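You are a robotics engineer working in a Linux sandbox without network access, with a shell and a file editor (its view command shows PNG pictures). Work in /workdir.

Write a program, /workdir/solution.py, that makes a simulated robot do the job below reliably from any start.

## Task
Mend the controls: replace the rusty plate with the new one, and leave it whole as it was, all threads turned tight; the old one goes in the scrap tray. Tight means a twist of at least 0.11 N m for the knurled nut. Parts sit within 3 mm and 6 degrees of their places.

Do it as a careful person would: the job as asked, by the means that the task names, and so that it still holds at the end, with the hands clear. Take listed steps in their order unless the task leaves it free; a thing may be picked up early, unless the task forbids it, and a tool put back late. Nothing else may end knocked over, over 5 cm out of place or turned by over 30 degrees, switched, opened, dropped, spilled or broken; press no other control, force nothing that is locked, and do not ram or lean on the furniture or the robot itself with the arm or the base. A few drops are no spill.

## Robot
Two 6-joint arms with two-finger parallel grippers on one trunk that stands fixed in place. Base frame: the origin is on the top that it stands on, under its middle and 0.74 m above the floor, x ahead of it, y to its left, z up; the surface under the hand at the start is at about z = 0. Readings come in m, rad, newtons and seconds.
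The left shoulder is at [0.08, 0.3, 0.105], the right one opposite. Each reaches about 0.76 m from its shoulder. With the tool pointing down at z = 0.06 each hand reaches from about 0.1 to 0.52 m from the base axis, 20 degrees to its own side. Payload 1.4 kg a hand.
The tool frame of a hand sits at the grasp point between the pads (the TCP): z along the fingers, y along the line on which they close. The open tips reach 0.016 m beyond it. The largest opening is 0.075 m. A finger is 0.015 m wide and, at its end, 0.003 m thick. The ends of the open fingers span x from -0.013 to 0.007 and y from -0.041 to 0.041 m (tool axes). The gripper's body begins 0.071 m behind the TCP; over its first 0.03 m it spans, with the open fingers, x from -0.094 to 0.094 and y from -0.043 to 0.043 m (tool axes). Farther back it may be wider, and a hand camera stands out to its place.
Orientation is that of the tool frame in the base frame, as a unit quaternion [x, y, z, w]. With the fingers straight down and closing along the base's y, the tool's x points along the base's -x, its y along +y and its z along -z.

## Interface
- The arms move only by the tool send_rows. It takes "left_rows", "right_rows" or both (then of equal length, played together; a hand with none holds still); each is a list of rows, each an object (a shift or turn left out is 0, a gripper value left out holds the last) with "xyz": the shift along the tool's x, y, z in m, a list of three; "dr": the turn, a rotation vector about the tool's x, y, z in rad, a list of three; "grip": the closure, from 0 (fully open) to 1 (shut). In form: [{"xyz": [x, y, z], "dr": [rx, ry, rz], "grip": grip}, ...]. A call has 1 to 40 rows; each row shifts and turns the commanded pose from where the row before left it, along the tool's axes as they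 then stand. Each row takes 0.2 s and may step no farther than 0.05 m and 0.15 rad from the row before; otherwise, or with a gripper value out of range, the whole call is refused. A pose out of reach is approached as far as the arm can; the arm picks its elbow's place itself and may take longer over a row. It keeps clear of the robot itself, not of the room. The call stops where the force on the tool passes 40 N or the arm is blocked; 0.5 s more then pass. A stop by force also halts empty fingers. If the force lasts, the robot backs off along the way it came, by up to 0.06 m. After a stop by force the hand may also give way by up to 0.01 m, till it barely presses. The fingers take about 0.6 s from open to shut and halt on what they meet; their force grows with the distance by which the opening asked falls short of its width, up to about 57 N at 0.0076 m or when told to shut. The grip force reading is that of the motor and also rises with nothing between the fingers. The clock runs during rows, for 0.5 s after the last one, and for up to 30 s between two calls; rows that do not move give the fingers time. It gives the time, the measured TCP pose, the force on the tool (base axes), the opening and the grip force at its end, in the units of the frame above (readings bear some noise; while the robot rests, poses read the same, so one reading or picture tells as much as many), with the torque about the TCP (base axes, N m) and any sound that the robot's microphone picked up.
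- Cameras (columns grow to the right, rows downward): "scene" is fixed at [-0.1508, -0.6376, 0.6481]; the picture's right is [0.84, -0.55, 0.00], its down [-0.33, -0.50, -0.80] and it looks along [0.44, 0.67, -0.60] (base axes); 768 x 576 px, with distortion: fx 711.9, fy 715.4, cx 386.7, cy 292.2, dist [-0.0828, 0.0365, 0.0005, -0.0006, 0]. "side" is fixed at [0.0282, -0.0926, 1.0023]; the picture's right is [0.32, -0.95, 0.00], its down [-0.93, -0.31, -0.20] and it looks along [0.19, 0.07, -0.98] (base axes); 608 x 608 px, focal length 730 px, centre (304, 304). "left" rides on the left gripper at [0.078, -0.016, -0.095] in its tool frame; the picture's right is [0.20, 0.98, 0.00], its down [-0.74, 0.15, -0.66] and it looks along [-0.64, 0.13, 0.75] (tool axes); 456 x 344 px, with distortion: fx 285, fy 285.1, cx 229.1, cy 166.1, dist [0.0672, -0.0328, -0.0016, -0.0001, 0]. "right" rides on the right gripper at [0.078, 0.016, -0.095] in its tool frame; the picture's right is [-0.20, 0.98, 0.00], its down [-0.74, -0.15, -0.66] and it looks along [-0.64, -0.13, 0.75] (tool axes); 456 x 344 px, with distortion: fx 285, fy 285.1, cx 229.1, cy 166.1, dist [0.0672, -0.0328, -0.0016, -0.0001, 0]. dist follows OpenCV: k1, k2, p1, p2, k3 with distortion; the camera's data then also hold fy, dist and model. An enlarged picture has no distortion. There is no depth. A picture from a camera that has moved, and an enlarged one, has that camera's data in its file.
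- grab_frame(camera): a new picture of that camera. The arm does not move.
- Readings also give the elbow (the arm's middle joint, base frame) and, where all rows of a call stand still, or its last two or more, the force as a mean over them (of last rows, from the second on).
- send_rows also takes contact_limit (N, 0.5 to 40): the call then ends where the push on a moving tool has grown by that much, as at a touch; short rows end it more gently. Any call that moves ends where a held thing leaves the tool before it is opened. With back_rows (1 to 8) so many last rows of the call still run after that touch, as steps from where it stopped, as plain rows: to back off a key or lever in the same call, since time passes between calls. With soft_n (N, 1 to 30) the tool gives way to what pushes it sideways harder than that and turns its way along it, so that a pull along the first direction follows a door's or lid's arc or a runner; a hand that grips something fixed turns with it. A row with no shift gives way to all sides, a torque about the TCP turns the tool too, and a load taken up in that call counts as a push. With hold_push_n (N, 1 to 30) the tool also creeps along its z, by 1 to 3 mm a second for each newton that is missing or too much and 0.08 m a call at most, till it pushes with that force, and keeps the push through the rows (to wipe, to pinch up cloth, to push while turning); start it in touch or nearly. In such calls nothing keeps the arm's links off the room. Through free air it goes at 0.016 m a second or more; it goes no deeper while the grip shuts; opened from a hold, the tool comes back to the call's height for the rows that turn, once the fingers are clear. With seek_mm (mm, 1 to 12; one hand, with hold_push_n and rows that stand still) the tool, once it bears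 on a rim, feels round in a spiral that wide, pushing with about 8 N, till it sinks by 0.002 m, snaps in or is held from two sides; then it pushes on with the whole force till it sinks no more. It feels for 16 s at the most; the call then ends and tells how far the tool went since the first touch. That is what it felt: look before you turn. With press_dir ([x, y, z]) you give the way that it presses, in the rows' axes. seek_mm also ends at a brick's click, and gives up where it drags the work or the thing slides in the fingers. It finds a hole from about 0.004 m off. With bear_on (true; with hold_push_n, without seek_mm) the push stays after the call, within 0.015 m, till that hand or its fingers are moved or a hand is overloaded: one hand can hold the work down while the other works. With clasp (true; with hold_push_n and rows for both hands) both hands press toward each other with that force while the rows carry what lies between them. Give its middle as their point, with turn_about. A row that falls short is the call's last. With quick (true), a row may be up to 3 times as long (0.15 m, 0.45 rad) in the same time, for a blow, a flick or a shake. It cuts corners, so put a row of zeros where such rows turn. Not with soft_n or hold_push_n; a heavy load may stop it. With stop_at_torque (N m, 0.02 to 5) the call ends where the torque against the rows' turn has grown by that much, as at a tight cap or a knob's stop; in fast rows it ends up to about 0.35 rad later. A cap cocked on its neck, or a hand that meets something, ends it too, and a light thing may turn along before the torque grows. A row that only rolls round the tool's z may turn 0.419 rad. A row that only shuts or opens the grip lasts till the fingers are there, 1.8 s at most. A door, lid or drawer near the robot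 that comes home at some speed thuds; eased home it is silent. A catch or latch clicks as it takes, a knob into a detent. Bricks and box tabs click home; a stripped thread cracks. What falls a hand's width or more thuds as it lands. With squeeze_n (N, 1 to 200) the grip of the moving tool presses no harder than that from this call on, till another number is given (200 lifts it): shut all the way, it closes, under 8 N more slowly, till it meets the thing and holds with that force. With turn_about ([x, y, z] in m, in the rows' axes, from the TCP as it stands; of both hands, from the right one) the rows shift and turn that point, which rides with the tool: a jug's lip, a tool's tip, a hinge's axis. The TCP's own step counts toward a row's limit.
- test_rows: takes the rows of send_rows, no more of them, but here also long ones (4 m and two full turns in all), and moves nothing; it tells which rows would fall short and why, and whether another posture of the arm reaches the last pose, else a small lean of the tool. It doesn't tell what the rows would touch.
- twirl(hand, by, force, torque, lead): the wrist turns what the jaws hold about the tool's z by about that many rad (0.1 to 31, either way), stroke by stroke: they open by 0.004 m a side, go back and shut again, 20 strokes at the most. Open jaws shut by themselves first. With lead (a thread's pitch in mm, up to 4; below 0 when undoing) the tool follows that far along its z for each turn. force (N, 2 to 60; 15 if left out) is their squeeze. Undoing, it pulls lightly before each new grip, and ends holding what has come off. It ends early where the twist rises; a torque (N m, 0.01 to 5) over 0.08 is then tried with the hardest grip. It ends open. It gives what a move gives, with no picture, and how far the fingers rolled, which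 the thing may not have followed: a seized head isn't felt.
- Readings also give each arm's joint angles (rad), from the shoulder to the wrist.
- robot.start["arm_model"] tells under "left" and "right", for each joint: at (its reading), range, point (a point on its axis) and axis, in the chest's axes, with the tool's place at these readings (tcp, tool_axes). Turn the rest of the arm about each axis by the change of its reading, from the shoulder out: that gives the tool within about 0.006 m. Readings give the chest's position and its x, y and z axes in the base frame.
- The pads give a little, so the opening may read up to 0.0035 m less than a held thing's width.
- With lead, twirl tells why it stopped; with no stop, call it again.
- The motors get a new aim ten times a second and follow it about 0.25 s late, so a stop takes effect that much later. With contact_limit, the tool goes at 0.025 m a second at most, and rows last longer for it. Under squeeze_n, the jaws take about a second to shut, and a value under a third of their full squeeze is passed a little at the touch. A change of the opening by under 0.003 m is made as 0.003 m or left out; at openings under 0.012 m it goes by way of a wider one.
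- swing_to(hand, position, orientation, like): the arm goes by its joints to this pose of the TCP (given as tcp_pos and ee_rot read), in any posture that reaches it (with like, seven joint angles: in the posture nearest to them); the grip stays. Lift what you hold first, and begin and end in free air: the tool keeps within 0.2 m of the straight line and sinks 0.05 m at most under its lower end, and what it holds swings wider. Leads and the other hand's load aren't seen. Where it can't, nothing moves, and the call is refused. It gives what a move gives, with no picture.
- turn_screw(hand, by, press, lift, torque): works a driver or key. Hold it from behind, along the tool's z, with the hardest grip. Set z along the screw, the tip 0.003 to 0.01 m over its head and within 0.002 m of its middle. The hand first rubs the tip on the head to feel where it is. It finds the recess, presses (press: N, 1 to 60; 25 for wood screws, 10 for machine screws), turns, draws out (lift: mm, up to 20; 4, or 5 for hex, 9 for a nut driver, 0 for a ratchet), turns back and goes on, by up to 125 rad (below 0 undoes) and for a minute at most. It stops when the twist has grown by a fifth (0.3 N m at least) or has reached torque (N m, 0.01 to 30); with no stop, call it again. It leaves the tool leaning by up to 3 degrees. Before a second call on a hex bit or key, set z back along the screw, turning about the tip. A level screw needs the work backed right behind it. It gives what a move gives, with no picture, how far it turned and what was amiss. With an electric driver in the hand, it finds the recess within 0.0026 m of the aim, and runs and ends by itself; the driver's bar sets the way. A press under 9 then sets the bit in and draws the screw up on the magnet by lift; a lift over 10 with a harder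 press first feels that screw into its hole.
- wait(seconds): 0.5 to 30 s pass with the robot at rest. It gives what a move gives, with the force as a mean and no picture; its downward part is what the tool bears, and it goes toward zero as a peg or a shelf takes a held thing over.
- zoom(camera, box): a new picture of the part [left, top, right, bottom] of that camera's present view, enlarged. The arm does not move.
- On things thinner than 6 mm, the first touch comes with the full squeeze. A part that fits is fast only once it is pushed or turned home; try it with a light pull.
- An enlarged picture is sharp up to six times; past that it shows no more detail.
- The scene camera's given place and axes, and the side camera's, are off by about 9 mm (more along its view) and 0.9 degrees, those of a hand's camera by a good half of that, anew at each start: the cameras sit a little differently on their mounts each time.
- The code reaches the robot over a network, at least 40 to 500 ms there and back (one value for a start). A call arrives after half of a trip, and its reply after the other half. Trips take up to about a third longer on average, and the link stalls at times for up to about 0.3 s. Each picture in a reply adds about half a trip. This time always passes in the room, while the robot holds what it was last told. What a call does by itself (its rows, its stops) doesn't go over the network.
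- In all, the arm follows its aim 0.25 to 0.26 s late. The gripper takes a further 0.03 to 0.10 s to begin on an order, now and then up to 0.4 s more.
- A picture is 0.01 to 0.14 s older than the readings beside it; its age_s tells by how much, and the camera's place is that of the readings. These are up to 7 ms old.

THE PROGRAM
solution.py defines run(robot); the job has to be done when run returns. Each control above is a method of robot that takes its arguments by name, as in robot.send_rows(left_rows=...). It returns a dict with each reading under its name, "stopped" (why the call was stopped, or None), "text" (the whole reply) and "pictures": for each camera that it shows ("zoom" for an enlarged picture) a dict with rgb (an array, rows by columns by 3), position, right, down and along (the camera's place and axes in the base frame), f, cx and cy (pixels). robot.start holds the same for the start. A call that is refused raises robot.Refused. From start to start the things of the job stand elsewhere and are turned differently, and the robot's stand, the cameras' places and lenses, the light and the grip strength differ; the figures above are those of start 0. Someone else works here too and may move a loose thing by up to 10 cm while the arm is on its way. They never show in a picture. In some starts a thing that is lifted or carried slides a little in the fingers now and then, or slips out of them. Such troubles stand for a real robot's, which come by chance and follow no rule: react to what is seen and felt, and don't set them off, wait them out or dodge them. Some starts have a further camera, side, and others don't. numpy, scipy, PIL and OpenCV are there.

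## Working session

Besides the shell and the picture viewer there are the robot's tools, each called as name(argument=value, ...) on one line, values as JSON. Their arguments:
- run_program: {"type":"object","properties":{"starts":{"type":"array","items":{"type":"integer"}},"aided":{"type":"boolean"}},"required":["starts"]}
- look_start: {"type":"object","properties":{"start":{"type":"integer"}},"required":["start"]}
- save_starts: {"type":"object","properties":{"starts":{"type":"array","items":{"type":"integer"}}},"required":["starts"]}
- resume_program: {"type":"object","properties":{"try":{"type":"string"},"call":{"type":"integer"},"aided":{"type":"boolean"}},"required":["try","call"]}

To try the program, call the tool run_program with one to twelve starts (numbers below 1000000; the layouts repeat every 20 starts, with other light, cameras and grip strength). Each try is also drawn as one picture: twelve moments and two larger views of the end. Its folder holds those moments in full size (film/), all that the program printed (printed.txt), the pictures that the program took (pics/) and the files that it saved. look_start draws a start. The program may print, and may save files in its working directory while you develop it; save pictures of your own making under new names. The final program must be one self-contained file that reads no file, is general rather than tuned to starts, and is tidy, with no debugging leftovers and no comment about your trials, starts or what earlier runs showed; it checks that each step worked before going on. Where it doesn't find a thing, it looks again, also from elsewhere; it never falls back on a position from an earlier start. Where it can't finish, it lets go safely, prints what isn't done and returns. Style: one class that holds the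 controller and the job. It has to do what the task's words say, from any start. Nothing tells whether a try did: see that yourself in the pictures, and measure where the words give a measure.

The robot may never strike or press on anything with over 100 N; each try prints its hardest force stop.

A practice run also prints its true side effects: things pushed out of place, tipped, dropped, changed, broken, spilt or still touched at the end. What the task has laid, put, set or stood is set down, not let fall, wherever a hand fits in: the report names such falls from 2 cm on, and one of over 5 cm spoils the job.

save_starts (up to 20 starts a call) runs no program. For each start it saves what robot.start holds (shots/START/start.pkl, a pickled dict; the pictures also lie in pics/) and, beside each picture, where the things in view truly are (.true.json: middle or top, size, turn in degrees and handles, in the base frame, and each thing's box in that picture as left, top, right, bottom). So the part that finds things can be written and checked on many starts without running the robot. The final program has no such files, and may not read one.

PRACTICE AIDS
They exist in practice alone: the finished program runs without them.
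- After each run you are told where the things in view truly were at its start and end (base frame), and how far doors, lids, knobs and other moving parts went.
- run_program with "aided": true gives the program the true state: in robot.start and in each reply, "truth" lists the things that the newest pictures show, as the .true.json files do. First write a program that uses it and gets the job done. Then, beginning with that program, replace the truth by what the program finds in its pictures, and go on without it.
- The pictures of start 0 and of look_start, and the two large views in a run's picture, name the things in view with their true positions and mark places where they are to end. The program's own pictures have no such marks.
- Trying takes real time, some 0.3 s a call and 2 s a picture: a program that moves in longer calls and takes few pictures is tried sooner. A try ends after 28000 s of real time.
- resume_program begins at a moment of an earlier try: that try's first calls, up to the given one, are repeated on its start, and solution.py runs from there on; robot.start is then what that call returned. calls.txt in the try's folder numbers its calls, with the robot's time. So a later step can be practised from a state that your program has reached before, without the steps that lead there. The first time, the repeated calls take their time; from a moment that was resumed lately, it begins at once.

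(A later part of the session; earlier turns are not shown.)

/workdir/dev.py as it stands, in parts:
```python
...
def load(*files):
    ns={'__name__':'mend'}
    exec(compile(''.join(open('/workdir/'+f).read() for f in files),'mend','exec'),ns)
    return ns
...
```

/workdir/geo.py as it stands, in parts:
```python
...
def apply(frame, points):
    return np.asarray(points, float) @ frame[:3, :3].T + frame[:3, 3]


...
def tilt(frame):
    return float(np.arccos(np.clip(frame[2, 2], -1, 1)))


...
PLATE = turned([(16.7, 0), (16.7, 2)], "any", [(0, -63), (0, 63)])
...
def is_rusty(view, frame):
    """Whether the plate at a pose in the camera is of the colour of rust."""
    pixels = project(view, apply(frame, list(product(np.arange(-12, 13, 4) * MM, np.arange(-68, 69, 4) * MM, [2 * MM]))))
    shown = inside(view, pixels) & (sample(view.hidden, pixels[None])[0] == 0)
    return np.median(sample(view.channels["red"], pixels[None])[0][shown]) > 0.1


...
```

```bash
cd /workdir && head -c 29000 job.py
```

```text
    # ------------------------------------------------------------ finding loose parts

    def others(self, part):
        return [other for other in (*self.knobs, *self.nuts, self.rusty, self.new, self.tray) if other is not part]

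    def ground(self, part):
        """The relief of all that is known to stand about, but for one part."""
        solids = [placed(shape, self.jig) for shape in self.jig_solids() if shape is not JIG_WIRING]
        for other in self.others(part):
            if other.seen:
                solids += [placed(shape, other.frame) for shape in (TRAY_WALLS if other is self.tray else [other.shape])]
        return relief(solids)

    def match(self, view, part, frame, span, yaws=(0.0,), doubt=0.7 * MM):
        """A part's pose in a view, sought within span m of a pose whose height is in some doubt; None if not there."""
        to_camera = inverse(view.camera)
        if part.round:
            level = pose(frame[:3, 3])
            outlines, lying = outlines_of(view, [placed(part.shape, inverse(level) @ frame)]), inverse(level) @ frame
            start = best_of(*sweep(view, [to_camera @ level], outlines, grid(span, 0.5 * MM) @ view.camera[:3, :3]))
            found = fit(view, start, outlines, [5 * MM + doubt, 5 * MM + doubt, doubt, 0.01, 0.01, 0.01], (8, 6, 4, 3))
        else:
            outlines, lying = outlines_for(view, part), np.eye(4)
            frames = [to_camera @ frame @ upright((0, 0, 0), yaw) for yaw in yaws]
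            shifts = grid(span, max(2 * MM, span / 16)) @ view.camera[:3, :3]
            found = fit(view, best_of(*sweep(view, frames, outlines, shifts, least=0.1)), outlines,
                        [0.02, 0.02, 3 * MM, 0.02, 0.02, 0.1], (8, 6, 4, 3, 2, 2), step=3)
        self.note(part.kind, view, found, outlines)
        if found.share > (0.45 if part.round else 0.7) and found.count > 30:
            return view.camera @ found.frame @ lying
        return None

    def spot(self, part, span):
        """Look for a part within span m of where it was; tells whether it is there."""
        view = self.look(apply(part.frame, part.middle), 0.045 + 2 * span) if part.round else self.look()
        frame = self.match(view, part, part.frame, span)
        part.seen = frame is not None
        if part.seen:
            part.frame = frame
        return part.seen

    def viewpoints(self, part):
        """Poses from which to look for a part: over the place where it is thought to be, then all round it."""
        guess, hand = part.frame[:2, 3].copy(), self.hand
        rings = [(0, 0, turn) for turn in (0, 1.2, -1.2)]
        rings += [(radius, angle, turn) for turn in (0, 1.2, -1.2) for radius, count in ((0.08, 4), (0.16, 6))
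                  for angle in np.linspace(0, 2 * np.pi, count, endpoint=False)]
        for radius, angle, turn in rings:
            x, y = guess + radius * np.array([np.sin(angle), np.cos(angle)])
            if part.round:
                self.use(hand if y * SIDE[hand] > -0.06 else OTHER[hand])
            target = self.facing((np.clip(x, 0.2, self.jig[0, 3] + 0.1), y, 0.135), turn) @ pose((0.025, 0, 0))
            if self.reaches(target, 0.3):
                yield target

    def search(self, part):
        """Find a part whose place is only guessed."""
        finder = self.find_round if part.round else self.find_tray if part is self.tray else self.find_plate
        for target in self.viewpoints(part):
            if not self.held and self.width() < OPEN - 5 * MM:
                self.move(raised(self.tool(), max(0, CLEAR - self.tool()[2, 3])))
                self.open_to(OPEN)
            self.travel(target)
            frame = finder(self.look(), part)
            if frame is not None:
                part.frame, part.seen = frame, True
                return
        raise Unfinished(f"a {part.kind} was not found")

    def find_tray(self, view, part):
        for patch in patches(view, coloured(view, "tray"), 0.028)[:1]:
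            if patch.area > 1e-3:
                frame = self.match(view, part, upright((*patch.middle, 0)), 0.08, np.radians(np.arange(0, 180, 5)))
                return None if frame is None else upright((*frame[:2, 3], 0), heading(frame))
        return None

    def find_plate(self, view, part):
        outlines = outlines_for(view, part)
        for guess, roll in product(plate_guesses(view), (0, 0.6, -0.6)):
            found = fit(view, inverse(view.camera) @ guess @ pose(rotation=(0, roll, 0)), outlines,
                        [0.01, 0.01, 0.015, 0.2, 0.3, 0.1], (8, 6, 5, 4, 3, 2, 2), step=3)
            frame = view.camera @ found.frame
            if found.share > 0.86 and found.count > 95 and apply(frame, PLATE.vertices)[:, 2].min() > -0.01:
                self.note(part.kind, view, found, outlines)
                if is_rusty(view, found.frame) == (part is self.rusty):
                    return frame
        return None

    def find_round(self, view, part):
        """Look closely at the spots in a view that may be a lost knob or nut."""
        to_camera, eye = inverse(view.camera), view.camera[:3, 3]
        if part.kind == "knob":
            base, above = np.zeros_like(view.hidden), np.zeros_like(view.hidden)
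            for shape in self.jig_solids():
                paint(view, base if shape is JIG_BASE else above, shape, to_camera @ self.jig, 2 * MM * (shape is JIG_BASE))
            view.hidden |= base & ~above
        scores, points = round_guesses(view, part)
        scores -= np.linalg.norm(points[:, :2] - part.frame[:2, 3], axis=1)
        ground, heights = self.ground(part), np.arange(60, -1, -1) * MM
        for point in points[np.argsort(-scores)[:8]]:
            ray = eye + np.outer((heights + part.middle[2] - eye[2]) / (point[2] - eye[2]), point - eye)
            point = ray[np.argmax(ground(ray) >= heights)]
            frame = None if self.accounted_for(part, point) else self.lying(part, point)[1]
            if frame is not None and not self.accounted_for(part, apply(frame, part.middle)):
                return self.identify(part, frame)
        return None

    def accounted_for(self, part, point):
        """Whether another part of the same kind is known to be at a point."""
        frames = [self.seat(other) if other.fitted else other.frame for other in self.others(part)
                  if other.kind == part.kind and (other.fitted or other.seen)]
        return any(np.linalg.norm(apply(frame, part.middle) - point) < 0.7 * part.size[0] for frame in frames)

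    def lying(self, part, point, scores=0.0):
        """Add an enlarged picture to the scores of the ways in which a round part may lie; gives the best pose too."""
        view = self.look(point, 0.06)
        frames = [inverse(view.camera) @ pose(point) @ rest for rest in resting_poses(part)]
        more, frames = sweep(view, frames, outlines_for(view, part), grid(12 * MM, 0.8 * MM) @ view.camera[:3, :3])
        frame = view.camera @ best_of(scores + more, frames)
        return scores + more, self.match(view, part, frame, MM, doubt=10 * MM)

    def identify(self, part, frame):
        """How a round part lies, from close by and from two sides, since one outline can mean two poses."""
        scores = 0.0
        for turn in (-0.8, 0.8):
            point = apply(frame, part.middle)
            self.travel(self.facing((min(point[0], self.jig[0, 3] + 0.1), point[1], max(CLEAR, point[2] + 0.05)), turn))
            scores, frame = self.lying(part, point, scores)
            if frame is None:
                return None
        lowest = apply(frame, part.shape.vertices)[:, 2].min()
        return raised(frame, -lowest) if lowest < 6 * MM else frame

    # ------------------------------------------------------------ taking and setting down

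    def fits_in(self, ground, target, part, opening):
        """Whether the arm reaches a pose with the hand clear of the relief, and of what may stand behind the work."""
        points = apply(target, hand_points(part.size[0], opening))
        behind = 2 * (points[:, 0] - max(self.jig[0, 3] + 0.12, apply(target, (0, 0, TIP))[0] + 0.02))
        return ((points[:, 2] + part.give > np.maximum(ground(points), behind)).all()
                and self.reaches(target) and self.reaches(raised(target, 0.03)))

    def grasp(self, part, frame):
        """The best tool pose and opening with which to take a part as it lies; None if there is none."""
        middle, axis, shifts = apply(frame, part.middle), frame[:3, 2], [0]
        if not part.round:
            along = heading(self.jig) - SIDE[self.hand] * np.pi / 2
            yaws = along + wrap(heading(frame) - heading(self.jig), np.pi) + np.array([0, np.pi])
            shifts = np.array([0, 25, -25, 50, -50] if abs(frame[2, 0]) < 0.35 else []) * MM
        elif tilt(frame) > 0.3:
            yaws = np.arctan2(axis[1], axis[0]) + np.array([0, np.pi])
        else:
            yaws = heading(self.facing(middle)) + TURNS
        options = []
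        for (rank, yaw), shift in product(enumerate(yaws), shifts):
            point = middle + shift * frame[:3, 1]
            turn = self.turn_of(pointing_down(point, yaw))
            if abs(turn) < ROLL + 0.15:
                down = self.facing(point, np.clip(turn, -ROLL, ROLL))
                square = np.arctan2(-axis @ down[:3, 0], axis[2])
                for lean, opening in product(LEANS, (part.opening, part.size[0] + 8 * MM)):
                    cost = abs(lean - square) + rank * (0.003 if part.round else 0.3) + 12 * abs(shift) - 0.1 * opening
                    options.append((cost, down @ pose(rotation=(0, lean, 0)) @ pose((0, 0, part.depth - TIP)), opening))
        ground = self.ground(part)
        return next(((target, opening) for _, target, opening in sorted(options, key=lambda option: option[0])
                     if self.fits_in(ground, target, part, opening)), None)

    def take(self, part, frame):
        """Shut the fingers on a part that lies at a pose; tells whether they hold it."""
        self.send([{"grip": 1.0}], squeeze_n=part.squeeze)
        self.note("took")
        if self.holding(part):
            self.hold(part, inverse(self.tool()) @ frame)
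        return self.holding(part)

    def hold(self, part, frame):
        """Note the grip on a part that lay at a pose in the tool's frame; the pads centre it and set it square."""
        middle = apply(frame, part.middle) * (1, 0, 1)
        part.grip = (pose(middle, (0, np.arctan2(frame[0, 2], frame[2, 2]), 0))
                     @ upright(-part.middle, 0 if part.round else np.pi / 2))
        part.fitted, part.seen, self.held = False, False, part

    def take_from_seat(self, part):
        """Take a knob or a plate off the posts."""
        plan = self.grasp(part, self.seat(part))
        if plan is None:
            raise Unfinished(f"a {part.kind} is out of reach")
        relative = inverse(self.seat(part)) @ plan[0]
        self.open_to(plan[1])
        self.approach(lambda: self.seat(part) @ relative)
        if self.take(part, self.seat(part)):
            self.move(raised(self.tool(), SHAFT_TOP + 12 * MM - self.seat(part)[2, 3]), step=0.005)
        else:
            part.fitted, part.frame = False, self.seat(part)
            self.open_to(plan[1])

    def pick(self, part):
        """Pick up a loose part where it was seen; tells whether that worked."""
        plan = self.grasp(part, part.frame)
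        if plan is None:
            self.drag(part)
            return False
        relative = inverse(part.frame) @ plan[0]
        self.open_to(plan[1])
        self.travel(raised(plan[0], 0.03))
        if not self.spot(part, 0.015):
            return False
        self.settle(raised(part.frame @ relative, 0.03), 2 * MM, 3 * MM)
        self.move(part.frame @ relative, step=0.008)
        if not self.spot(part, 6 * MM):
            return False
        self.settle(part.frame @ relative, 1.5 * MM, 0.8 * MM, 0.03)
        self.note("taking")
        if not self.take(part, part.frame):
            part.seen = False
            self.open_to(plan[1])
            return False
        self.move(raised(self.tool(), 0.025), step=0.008)
        return True

    def drag(self, part):
        """Press the shut fingertips on a part that they cannot get round, and draw it toward free ground."""
        ground, body = self.ground(part), apply(part.frame, part.shape.vertices)
        filled = np.concatenate([(body + share * (body[::-1] - body)) for share in (0, 0.25, 0.5)])
        ways = [0.03 * np.array([np.cos(angle), np.sin(angle), 0]) for angle in np.arange(0, 6.2, np.pi / 8)]
        way = min(ways, key=lambda way: ground(filled + way).mean() + ground(filled + way / 2).mean()
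                  + 0.2 * way[0] * (body[0, 0] > self.jig[0, 3] + 0.1))
        top = apply(part.frame, part.middle) + (0, 0, TIP + (np.ptp(body[:, 2]) / 2 if part.round else MM))
        start = max((self.facing(top, turn) for turn in TURNS), key=lambda target: self.reaches(target, 0.3) + min(
            0, np.min((points := apply(target, hand_points(0, 0)))[:, 2] - ground(points))))
        end = pose(way + (0, 0, -6 * MM - (0 if part.round else top[2] - TIP))) @ start
        self.travel(raised(start, 0.03))
        self.open_to(0)
        self.settle(raised(start, 5 * MM), 1.5 * MM, 2 * MM)
        self.move(raised(start, -6 * MM), end, step=0.004)
        self.note("dragged")
        self.move(raised(self.tool(), 0.03), step=0.01)
        part.seen = False

    def measure_grip(self):
        """See how the held part sits between the fingers."""
        part, to_camera = self.held, inverse(self.mount[self.hand])
        if part.round:
            view = self.look(apply(self.tool() @ part.grip, part.middle), 0.05, past_load=False)
            spread, span = [2 * MM, 0.3 * MM, 0.7 * MM, 0.005, 0.03, 0.001], 7 * MM
        else:
            view = self.look(past_load=False)
            spread, span = [0.5 * MM, 3 * MM, 2 * MM, 0.05, 0.1, 0.01], 10 * MM
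        outlines = outlines_for(view, part)
        shifts = np.outer(np.linspace(-span, span, 41), to_camera[:3, 0])
        found = fit(view, best_of(*sweep(view, [to_camera @ part.grip], outlines, shifts)), outlines,
                    spread, (10, 8, 6, 4, 3, 2), step=3)
        self.note("held", view, found, outlines)
        if found.share > 0.6 and found.count > 20:
            part.grip = self.mount[self.hand] @ found.frame

    def placing(self, part, spots):
        """The spot and tool pose at which the held round part comes down on the table as upright as may be."""
        square, ground = wrap(np.pi - np.arctan2(part.grip[0, 2], part.grip[2, 2])), self.ground(part)
        body = apply(part.grip, part.shape.vertices)
        for lean, spot, turn in product(sorted(LEANS, key=lambda lean: abs(lean - square)), spots, TURNS):
            target = self.facing(spot, turn) @ pose(rotation=(0, lean, 0))
            middle = apply(target @ part.grip, part.middle)
            lowest = apply(target, np.r_[body, fingertips(0)[0].vertices])[:, 2].min()
            target = pose((*(spot - middle)[:2], -lowest)) @ target
            if self.fits_in(ground, target, part, part.opening):
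                return spot, target
        raise Unfinished(f"there is no free place for a {part.kind}")

    def bare(self, view, spot):
        """Whether there is nothing but the table around a spot."""
        disc = grid(0.026, 0.002)
        disc = spot + disc[np.linalg.norm(disc, axis=1) < 0.026]
        pixels = project(view, apply(inverse(view.camera), disc))
        shown = inside(view, pixels) & (sample(view.hidden, pixels[None])[0] == 0)
        if shown.mean() < 0.4:
            return False
        light, warm, red = sample(cv2.GaussianBlur(view.channels["any"], (0, 0), 1), pixels[None])[0][shown].T
        odd = (np.abs(light - np.median(light)) > 0.4) | (np.abs(warm) > 0.2) | (np.abs(red) > 0.2)
        self.note(f"bare: shown {shown.mean():.2f} odd {odd.mean():.3f} light {np.median(light):.2f}")
        return odd.mean() < 0.02 and abs(np.median(light)) < 0.45

    def set_down(self, target, ease=0.0):
        """Lower the held part till it or the fingertips touch, ease up a little if asked, let go and draw back."""
        self.travel(raised(target, 0.04))
        self.move(raised(target, 6 * MM), step=0.015)
        self.move(raised(target, -2 * MM), step=0.003)
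        self.settle(target, 5 * MM, 1.5 * MM, 0.05, 2)
        self.note("setting down")
        if ease:
            self.settle(raised(self.tool(), ease), 5 * MM, 1.5 * MM, 0.05, 3)
        self.open_to(self.held.opening)
        self.move(raised(target, 30 * MM), step=0.01)

    def park(self):
        """Set the held knob or nut down on a bare spot beside the jig, as near to its post as may be."""
        part = self.held
        self.measure_grip()
        row = 1 if part.kind == "knob" else -1
        taken = [other.frame[:3, 3] for other in self.others(part) if other.seen and other.round]
        spots = [apply(self.jig, (side * x, y, 0)) for side in (row, -row) for x in (0.078, 0.105)
                 for y in sorted(np.arange(-4, 5) * 0.024, key=lambda y: abs(y - POSTS[part.post]))]
        spots = [spot for spot in spots if all(np.linalg.norm(spot - other) > 0.04 for other in taken)]
        while True:
            spot, target = self.placing(part, spots)
            self.travel(self.facing((*spot[:2], CLEAR)))
            if self.bare(self.look(), spot):
                break
            spots = [other for other in spots if other is not spot]
        self.set_down(target)
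        if tilt(target @ part.grip) < 0.1:
            part.frame = upright(spot)
            self.spot(part, 0.015)

    def stand(self, part):
        """Work toward having a loose knob or nut upright on the table, where its post's hand can take it squarely.

        One that lies otherwise is taken with the tool leaning one way and set down with it leaning the other.
        """
        if self.held:
            self.park()
        if not part.seen:
            self.search(part)
        self.use_nearer(self.on_jig(part.post, 0))
        plan = self.grasp(part, part.frame)
        if plan and tilt(part.frame) < 0.1 and abs(part.frame[2, 3]) < 5 * MM and tilt(plan[0]) > np.pi - 0.03:
            return True
        if plan is None or tilt(part.frame) > 0.3:
            self.use_nearer(part.frame[:3, 3])
        self.pick(part)
        return False

    # ------------------------------------------------------------ turning the nuts

    def over_nut(self, post, height, turn=0.0):
        """The tool at a post, with its tips a height above the plate."""
        return self.facing(self.on_jig(post, NUT_SEAT + TIP + height), turn)

    def stroke_range(self, post):
        """The turns of the tool between which it stays upright over a post."""
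        ends = []
        for sign in (-1, 1):
            turn = 0.3
            while turn < 1.85 and self.reaches(self.over_nut(post, 8 * MM, sign * (turn + 0.1))):
                turn += 0.1
            ends.append(sign * turn)
        return ends

    def roll(self, post, end, heights, pace=0.3, **options):
        """Turn the tool about a post, while its tips pass through some heights above the plate."""
        start = wrap(heading(self.tool()) - heading(self.over_nut(post, 0)))
        shares = np.linspace(0, 1, int(max(3, np.ceil(abs(end - start) / pace))) + 1)[1:]
        heights = np.interp(shares, np.linspace(0, 1, len(heights)), heights)
        targets = [self.over_nut(post, height, start + share * (end - start)) for share, height in zip(shares, heights)]
        if pace > 0.13:
            options.update(quick=True, turn_step=0.4)
        self.move(*targets, **options)

    def wind_back(self, post, turn, rise):
        """Let go of a nut that stands a rise above its seat, and place the fingers for the next stroke."""
        height = max(0.6 * MM, rise - 0.5 * MM)
        self.roll(post, turn, [height + lift * MM for lift in (1, 3, 3, 3, 0)], opening=26 * MM)
        self.settle(self.over_nut(post, height, turn), 2 * MM, 0.6 * MM + rise / 4, 0.04)
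        self.note("settled")
        return height

    def unscrew(self, nut):
        """Undo a nut stroke by stroke, trying it with a light pull once it may be free, and lift it off."""
        post = nut.post
        self.open_to(nut.opening)
        self.approach(lambda: self.over_nut(post, 3 * MM))
        low, high = self.stroke_range(post)
        lead, rise = PITCH * (high - low) / (2 * np.pi), 0.0
        for stroke in range(int(2 * THREAD / lead)):
            height = self.wind_back(post, low, rise)
            lay = inverse(self.tool()) @ raised(self.seat(nut), rise)
            self.roll(post, high, [height, height + lead], opening=0, squeeze_n=40 if stroke else 60)
            self.note("rolled")
            rise = min(rise + lead, THREAD)
            if rise < THREAD:
                continue
            before = self.tool()[2, 3]
            self.move(self.over_nut(post, height + 13 * MM, high), step=0.004)
            self.note("pulled")
            if not self.holding(nut):
                self.open_to(nut.opening)
                if self.height_on_post(nut, rise) is None:
                    nut.fitted, nut.frame = False, self.seat(nut)
                    return
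            elif self.tool()[2, 3] > before + 6 * MM:
                self.hold(nut, lay)
                self.move(self.facing(self.on_jig(post, CLEAR), high), step=0.006)
                return
            self.move(self.over_nut(post, height, high), step=0.006)
        raise Unfinished("a nut did not come off")

    def twist_felt(self):
        return self.state[self.hand + "_wrist_torque"][2]

    def screw_on(self, nut):
        """Start the held nut on its thread and run it down; tells whether it got tight."""
        post = nut.post
        low, high = self.stroke_range(post)
        lead = PITCH * (high - low) / (2 * np.pi)
        self.leave()
        nut.fitted = True
        self.roll(post, low, [self.tool()[2, 3] - TIP - NUT_SEAT - 4 * MM] * 2, pace=0.12)
        self.note("started")
        rise, free = THREAD - lead / 2, [self.twist_felt()]
        for stroke in range(int(2 * THREAD / lead)):
            height = self.wind_back(post, high, rise) - (3 * MM if stroke < 2 else 0)
            self.roll(post, low, [height, height - lead], opening=0, squeeze_n=40)
            self.note("rolled")
            rise, self.friction[post] = max(rise - lead, 0), np.median(free)
            if self.holding(nut) and self.twist_felt() < self.friction[post] + 0.08:
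                free.append(self.twist_felt())
            elif self.tighten(nut, 3):
                return True
        return False

    def tighten(self, nut, strokes):
        """Short strokes with the hardest grip; tells whether the nut held out against each, and enough at the last."""
        for _ in range(strokes):
            height, felt = self.wind_back(nut.post, 0.5, 1.5 * MM), []
            for turn in (0.17, -0.16, -0.5):
                self.roll(nut.post, turn, [height] * 2, pace=0.12, opening=None if felt else 0, squeeze_n=200)
                felt.append(self.twist_felt() - self.friction[nut.post])
            self.note(f"tightened {np.round(felt, 2)}")
            if not self.holding(nut) or np.mean(felt) < 0.06:
                return False
        return np.mean(felt) > 0.14

    # ------------------------------------------------------------ putting parts on the posts

    def carrying(self, point, yaw):
        """The tool pose that has the held part upright with its foot on a point, and a plate along a yaw."""
        if self.held.round:
            return upright(point, heading(self.facing(point))) @ inverse(self.held.grip)
        both = [upright(point, yaw + turn) @ inverse(self.held.grip) for turn in (0, np.pi)]
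        return min(both, key=lambda target: abs(self.turn_of(target)))

    def over_post(self, height, shift=(0, 0)):
        """The tool pose that has the held part on its post's axis, with its foot at a height."""
        return self.carrying(apply(self.jig, (shift[0], POSTS[self.held.post] + shift[1], height)), heading(self.jig))

    def foot_height(self):
        return (self.tool() @ self.held.grip)[2, 3]

    def thread(self, *ledges):
        """Carry the held part to its post, measure both there, and lower it past some ledges; tells whether it went."""
        self.hover(lambda: self.over_post(SHAFT_TOP + 10 * MM))
        self.measure_grip()
        self.settle(self.over_post(SHAFT_TOP + 5 * MM), 2 * MM, 2 * MM)
        self.sight()
        if all(self.lower_past(ledge) for ledge in ledges):
            return True
        self.move(self.over_post(SHAFT_TOP + 10 * MM), step=0.005)
        return False

    def lower_past(self, ledge):
        """Lower the held part past a ledge on its post; where it catches, circle lightly till it sinks."""
        for centre in np.array([(0, 0), (0, 0), (1, 0), (-1, 0), (0, 1), (0, -1)]) * 1.5 * MM:
            self.move(self.over_post(ledge + 4 * MM, centre), step=0.005)
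            self.settle(self.over_post(ledge + 2 * MM, centre), 0.7 * MM, MM, 0.015, 4)
            self.move(self.over_post(ledge - 4 * MM, centre), step=0.003)
            self.note(f"down {ledge * 1e3:.0f} {centre * 1e3} foot {self.foot_height() * 1e3:.1f}")
            if self.foot_height() > ledge - 1.2 * MM:
                circles = [self.over_post(ledge - (0.5 + 4 * share) * MM,
                                          centre + (3 + 3 * share) * MM * np.array([np.cos(angle), np.sin(angle)]))
                           for share, angle in np.linspace((0, 0), (1, 8 * np.pi), 33)]
                self.move(*circles, self.over_post(ledge - 4 * MM, centre))
                self.note(f"circled foot {self.foot_height() * 1e3:.1f}")
            if self.foot_height() < ledge - 1.2 * MM:
                return True
        return False

    def withdraw(self, part):
        self.open_to(part.opening)
        self.move(raised(self.tool(), 0.03), step=0.01)
        self.sight()

    def height_on_post(self, part, rise=0.0):
        """How far above its seat a picture shows a part, which is expected at a rise; None if it is not there."""
        seat = self.seat(part)
        view = self.look(apply(seat, part.middle), 0.05) if part.round else self.look()
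        frame = self.match(view, part, raised(seat, rise), 3 * MM, doubt=3 * MM)
        if frame is None or np.linalg.norm(frame[:2, 3] - seat[:2, 3]) > 4 * MM:
            return None
        self.note(f"height on post {(frame[:3, 3] - seat[:3, 3]) * 1e3}")
        return frame[2, 3] - seat[2, 3]

    # ------------------------------------------------------------ the steps
    # Each goes on from how things stand and tells whether its aim is reached, so that it can be repeated.

    def take_off(self, part):
        if part.fitted:
            self.use_nearer(self.on_jig(part.post, 0))
            (self.unscrew if part.kind == "nut" else self.take_from_seat)(part)
        return self.stand(part)

    def scrap(self, plate):
        self.use("right")
        if not self.tray.seen:
            self.search(self.tray)
        if plate.fitted:
            self.take_from_seat(plate)
        elif not self.held:
            self.search(plate)
            if self.in_tray(plate):
                return True
            self.pick(plate)
        if self.held:
            self.travel(self.carrying((*self.tray.frame[:2, 3], 0.086), heading(self.tray.frame)))
            if self.spot(self.tray, 0.01):
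                self.measure_grip()
                target = self.carrying((*self.tray.frame[:2, 3], TRAY_FLOOR), heading(self.tray.frame))
                self.set_down(raised(target, max(0, TRAY_FLOOR - apply(target, (0, 0, TIP))[2])), 2.5 * MM)
        return False

    def in_tray(self, plate):
        if not self.spot(self.tray, 0.015):
            self.search(self.tray)
        body = apply(inverse(self.tray.frame) @ plate.frame, PLATE.vertices)
        return (np.abs(body).max(0) < (0.05, 0.105, 0.018)).all()

    def fit_plate(self, plate):
        self.use("left")
        if not self.held:
            self.search(plate)
            if not self.pick(plate):
                return False
            self.measure_grip()
        if not self.thread(SHAFT_TOP, BUSH_TOP):
            return False
        self.move(self.over_post(PLATE_SEAT - 3 * MM), step=0.003)
        self.note(f"plate foot {self.foot_height() * 1e3:.1f}")
        self.move(self.over_post(PLATE_SEAT + MM))
        plate.fitted = True
        self.withdraw(plate)
        self.height_on_post(plate)
        return plate.fitted

    def fit_nut(self, nut):
        if nut.fitted:
            self.unscrew(nut)
        if not (self.stand(nut) and self.pick(nut) and self.thread(SHAFT_TOP, BUSH_TOP)):
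            return False
        tight = self.screw_on(nut)
        self.withdraw(nut)
        self
```

```bash
cd /workdir && tail -c +29001 job.py
```

```text
.height_on_post(nut)
        return tight

    def retighten(self, nut):
        """Tightening a nut eases its neighbours, so each is gone over again."""
        self.use_nearer(self.on_jig(nut.post, 0))
        self.open_to(nut.opening)
        self.approach(lambda: self.over_nut(nut.post, 3 * MM))
        tight = self.tighten(nut, 2)
        self.withdraw(nut)
        return tight

    def fit_knob(self, knob):
        if not (self.stand(knob) and self.pick(knob) and self.thread(SHAFT_TOP)):
            return False
        self.move(self.over_post(KNOB_SEAT), step=0.004)
        snapped = any("snap" in self.move(self.over_post(KNOB_SEAT - beyond), step=0.003)["text"]
                      for beyond in (18 * MM, 30 * MM))
        self.note(f"pushed {self.foot_height() * 1e3:.1f} {snapped}")
        self.move(self.over_post(KNOB_SEAT), step=0.008)
        knob.fitted = True
        self.withdraw(knob)
        self.height_on_post(knob)
        return knob.fitted

    def persist(self, step, part):
        self.note(f"STEP {step.__name__} {part.kind[:4]}{part.post}")
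        for attempt in range(12):
            try:
                if step(part):
                    return
            except Slipped:
                self.note(f"TROUBLE slipped {part.kind}")
            self.note(f"AGAIN {step.__name__} {attempt}")
        raise Unfinished(f"no try with a {part.kind} worked")

    def mend(self):
        for hand in ("right", "left"):
            self.use(hand)
            self.calibrate_camera()
        self.find_jig()
        self.tray.frame, self.new.frame = self.jig @ pose((0, -0.26, 0)), self.jig @ pose((0.03, 0.245, 0))
        for step, parts in ((self.take_off, self.knobs), (self.take_off, self.nuts), (self.scrap, [self.rusty]),
                            (self.fit_plate, [self.new]), (self.fit_nut, self.nuts), (self.retighten, self.nuts),
                            (self.fit_knob, self.knobs)):
            for part in parts[::SIDE[self.hand]]:
                self.persist(step, part)
        self.rest()
```

```bash
cd /workdir && python3 - <<'EOF'
import re
g=open('geo.py').read()
g=g.replace('[0][shown]) > 0.1\n','[0][shown]) > 0.19\n')
open('geo.py','w').write(g)
j=open('job.py').read()
old='''            if found.share > 0.86 and found.count > 95 and apply(frame, PLATE.vertices)[:, 2].min() > -0.01:
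'''
new='''            lies = -0.01 < apply(frame, PLATE.vertices)[:, 2].min() < 0.07 and tilt(frame) < 0.75
            if found.share > 0.86 and found.count > 95 and lies and frame[0, 3] < self.jig[0, 3] + 0.13:
'''
assert old in j
j=j.replace(old,new)
open('job.py','w').write(j)
EOF
grep -n "0.19" geo.py; python3 -c "
import dev
ns=dev.load('geo.py','core.py','job.py');print('ok')"; cat summ.py
```

```text
440:    return np.median(sample(view.channels["red"], pixels[None])[0][shown]) > 0.19
ok
import sys,glob,re,ast,os
for d in sorted(glob.glob('runs/%s_start*'%sys.argv[1]),key=lambda s:int(s.split('start')[1])):
    f=d+'/log.txt' if os.path.exists(d+'/log.txt') else d+'/printed.txt'
    print('==',d)
    for l in open(f):
        if re.search(sys.argv[2],l): print('  ',l.strip()[:int(sys.argv[3]) if len(sys.argv)>3 else 170])
```

run_program(starts=[19,0,2,5], aided=true)

```text
start 19: the program ran to its end; ended at 1901 s after 1045 calls; force stops 0; side effects: none; picture: runs/027_start19/film.png
truly, at the start (base frame, m): new plate middle [0.252, 0.256, 0.02], turned -97.0 degrees; knurled nut middle [0.232, 0.078, 0.047], turned -90.0 degrees; dome knob middle [0.232, 0.078, 0.062], turned -90.0 degrees; knurled nut middle [0.232, 0.03, 0.047], turned -90.0 degrees; dome knob middle [0.232, 0.03, 0.062], turned -90.0 degrees; knurled nut middle [0.232, -0.018, 0.047], turned -90.0 degrees; dome knob middle [0.232, -0.018, 0.062], turned -90.0 degrees; rusty plate middle [0.232, 0.03, 0.043], turned -90.0 degrees; scrap tray top [0.258, -0.235, 0.004], turned -106.0 degrees; scrap tray middle [0.258, -0.235, 0.014], turned -106.0 degrees; control parts board middle [0.204, 0.262, 0.01], turned -97.0 degrees; yellow patch lead middle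 [0.353, -0.516, 0.003]; blue patch lead middle [0.271, -0.516, 0.003]; control leaflet middle [0.52, 0.026, 0.133], turned -87.0 degrees; red patch lead middle [0.189, -0.517, 0.003]; yellow plug middle [0.373, -0.6, 0.006], turned 65.0 degrees
truly, at the end (base frame, m): new plate middle [0.234, 0.03, 0.043], turned -91.0 degrees; knurled nut middle [0.235, 0.078, 0.047], turned -129.0 degrees; dome knob middle [0.235, 0.078, 0.062], turned -90.0 degrees; knurled nut middle [0.234, 0.03, 0.047], turned 16.0 degrees; dome knob middle [0.234, 0.03, 0.062], turned -90.0 degrees; knurled nut middle [0.233, -0.018, 0.047], turned -107.0 degrees; dome knob middle [0.233, -0.018, 0.062], turned -90.0 degrees; rusty plate middle [0.263, -0.223, 0.005], turned -105.0 degrees; scrap tray top [0.258, -0.235, 0.004], turned -106.0 degrees; scrap tray middle [0.258, -0.235, 0.014], turned -106.0 degrees; control parts board middle [0.204, 0.262, 0.01], turned -97.0 degrees; red patch lead middle [0.189, -0.517, 0.003]; blue patch lead middle [0.271, -0.516, 0.003]; yellow patch lead middle [0.353, -0.516, 0.003]; red plug middle [0.209, -0.6, 0.006], turned 86.0 degrees; blue plug middle [0.251, -0.6, 0.006], turned 125.0 degrees
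truly, parts that move: shipping box right lid wing turns from 90 (shut) to 0 (open) degrees: 0 at the start, 0 to 0 on the way, 0 at the end
DONE t 1900.8 real 1967 cpu 43

start 0: the program ran to its end; ended at 496 s after 327 calls; force stops 1, the hardest at 40 N; side effects: none; picture: runs/027_start0/film.png
truly, at the start (base frame, m): new plate middle [0.272, 0.197, 0.02], turned -127.0 degrees; knurled nut middle [0.232, 0.028, 0.047], turned -90.0 degrees; dome knob middle [0.232, 0.028, 0.062], turned -90.0 degrees; knurled nut middle [0.232, -0.02, 0.047], turned -90.0 degrees; dome knob middle [0.232, -0.02, 0.062], turned -90.0 degrees; knurled nut middle [0.232, -0.068, 0.047], turned -90.0 degrees; dome knob middle [0.232, -0.068, 0.062], turned -90.0 degrees; rusty plate middle [0.232, -0.02, 0.043], turned -90.0 degrees; scrap tray top [0.274, -0.266, 0.004], turned -75.0 degrees; scrap tray middle [0.274, -0.266, 0.014], turned -75.0 degrees; control parts board middle [0.233, 0.225, 0.01], turned -127.0 degrees; control leaflet middle [0.535, -0.07, 0.133], turned -85.0 degrees; yellow patch lead middle [0.353, -0.566, 0.003]; control jig middle [0.232, -0.02, 0.032], turned -90.0 degrees
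truly, at the end (base frame, m): new plate middle [0.272, 0.197, 0.02], turned -127.0 degrees; knurled nut middle [0.232, 0.028, 0.047], turned -90.0 degrees; dome knob middle [0.312, 0.034, 0.009], turned -99.0 degrees; knurled nut middle [0.232, -0.02, 0.047], turned -90.0 degrees; dome knob middle [0.311, -0.018, 0.009], turned -100.0 degrees; knurled nut middle [0.232, -0.068, 0.047], turned -90.0 degrees; dome knob middle [0.291, -0.023, 0.01], turned 99.0 degrees; rusty plate middle [0.232, -0.02, 0.043], turned -90.0 degrees; scrap tray top [0.274, -0.266, 0.004], turned -75.0 degrees; control jig middle [0.232, -0.02, 0.032], turned -90.0 degrees; control parts board middle [0.233, 0.225, 0.01], turned -127.0 degrees; carton middle [0.197, 0.61, 0.009], turned 0.0 degrees; control leaflet middle [0.585, -0.064, 0.133], turned -90.0 degrees; scrap tray middle [0.274, -0.266, 0.014], turned -75.0 degrees; carton middle [0.067, 0.61, 0.011], turned 0.0 degrees; shipping box right back ear middle [0.211, 0.72, 0.002], turned to 0.0 degrees (shut 90.0, open 0.0)
truly, parts that move: shipping box right back ear turns from 90 (shut) to 0 (open) degrees: 0 at the start, 0 to 0 on the way, 0 at the end; shipping box right lid wing turns from 90 (shut) to 0 (open) degrees: 0 at the start, 0 to 0 on the way, 0 at the end
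FAILED 324 Unfinished('no try with a knob worked')

start 2: the program ran to its end; ended at 1425 s after 773 calls; force stops 1, the hardest at 40 N; side effects: none; picture: runs/027_start2/film.png
truly, at the start (base frame, m): new plate middle [0.291, 0.33, 0.02], turned -102.0 degrees; knurled nut middle [0.282, 0.128, 0.047], turned -90.0 degrees; dome knob middle [0.282, 0.128, 0.062], turned -90.0 degrees; knurled nut middle [0.282, 0.08, 0.047], turned -90.0 degrees; dome knob middle [0.282, 0.08, 0.062], turned -90.0 degrees; knurled nut middle [0.282, 0.032, 0.047], turned -90.0 degrees; dome knob middle [0.282, 0.032, 0.062], turned -90.0 degrees; rusty plate middle [0.282, 0.08, 0.043], turned -90.0 degrees; scrap tray top [0.297, -0.166, 0.004], turned -91.0 degrees; control parts board middle [0.244, 0.34, 0.01], turned -102.0 degrees; scrap tray middle [0.297, -0.166, 0.014], turned -91.0 degrees; yellow patch lead middle [0.403, -0.466, 0.003]; blue patch lead middle [0.321, -0.466, 0.003]; control jig middle [0.282, 0.08, 0.032], turned -90.0 degrees; control leaflet middle [0.584, 0.077, 0.133], turned -91.0 degrees
truly, at the end (base frame, m): new plate middle [0.283, 0.08, 0.043], turned -92.0 degrees; knurled nut middle [0.285, 0.128, 0.047], turned -44.0 degrees; dome knob middle [0.285, 0.128, 0.063], turned -90.0 degrees; knurled nut middle [0.283, 0.08, 0.047], turned -104.0 degrees; dome knob middle [0.283, 0.08, 0.062], turned -90.0 degrees; knurled nut middle [0.282, 0.033, 0.047], turned -120.0 degrees; dome knob middle [0.282, 0.033, 0.062], turned -90.0 degrees; rusty plate middle [0.3, -0.157, 0.005], turned -91.0 degrees; scrap tray top [0.298, -0.166, 0.004], turned -91.0 degrees; control parts board middle [0.244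, 0.34, 0.01], turned -102.0 degrees; red patch lead middle [0.239, -0.467, 0.003]; blue patch lead middle [0.321, -0.466, 0.003]; red plug middle [0.219, -0.55, 0.006], turned 90.0 degrees; red plug middle [0.259, -0.55, 0.006], turned 86.0 degrees; scrap tray middle [0.298, -0.166, 0.014], turned -91.0 degrees; yellow patch lead middle [0.403, -0.466, 0.003]
DONE t 1424.4 real 1369 cpu 32

start 5: the program ran to its end; ended at 1300 s after 776 calls; force stops 0; side effects: none; picture: runs/027_start5/film.png
truly, at the start (base frame, m): new plate middle [0.337, 0.251, 0.02], turned -108.0 degrees; knurled nut middle [0.282, 0.078, 0.047], turned -90.0 degrees; dome knob middle [0.282, 0.078, 0.062], turned -90.0 degrees; knurled nut middle [0.282, 0.03, 0.047], turned -90.0 degrees; dome knob middle [0.282, 0.03, 0.062], turned -90.0 degrees; knurled nut middle [0.282, -0.018, 0.047], turned -90.0 degrees; dome knob middle [0.282, -0.018, 0.062], turned -90.0 degrees; rusty plate middle [0.282, 0.03, 0.043], turned -90.0 degrees; scrap tray top [0.255, -0.243, 0.004], turned -75.0 degrees; control parts board middle [0.291, 0.265, 0.01], turned -108.0 degrees; scrap tray middle [0.255, -0.243, 0.014], turned -75.0 degrees; yellow patch lead middle [0.403, -0.516, 0.003]; blue patch lead middle [0.321, -0.516, 0.003]; red patch lead middle [0.239, -0.517, 0.003]; control jig middle [0.282, 0.03, 0.032], turned -90.0 degrees; control leaflet middle [0.565, 0.017, 0.133], turned -95.0 degrees
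truly, at the end (base frame, m): new plate middle [0.337, 0.251, 0.02], turned -108.0 degrees; knurled nut middle [0.201, 0.094, 0.003], turned 20.0 degrees; dome knob middle [0.355, 0.086, 0.009], turned 131.0 degrees; knurled nut middle [0.207, 0.026, 0.003], turned 30.0 degrees; dome knob middle [0.359, 0.031, 0.009], turned -107.0 degrees; knurled nut middle [0.204, -0.021, 0.003], turned 49.0 degrees; dome knob middle [0.361, -0.01, 0.009], turned -98.0 degrees; rusty plate middle [0.282, 0.03, 0.043], turned -90.0 degrees; scrap tray top [0.255, -0.243, 0.004], turned -75.0 degrees; control jig middle [0.282, 0.03, 0.032], turned -90.0 degrees; control parts board middle [0.291, 0.265, 0.01], turned -108.0 degrees; control leaflet middle [0.565, 0.017, 0.133], turned -95.0 degrees; scrap tray middle [0.255, -0.243, 0.014], turned -75.0 degrees; carton middle [0.117, 0.66, 0.011], turned 0.0 degrees; shipping box right side middle [0.165, 0.769, 0.002], turned to 0.0 degrees (shut 90.0, open 0.0)
truly, parts that move: shipping box right back ear turns from 90 (shut) to 0 (open) degrees: 0 at the start, 0 to 0 on the way, 0 at the end; shipping box right side turns from 90 (shut) to 0 (open) degrees: 0 at the start, 0 to 0 on the way, 0 at the end
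FAILED 773 Unfinished('no try with a rusty plate worked')
```

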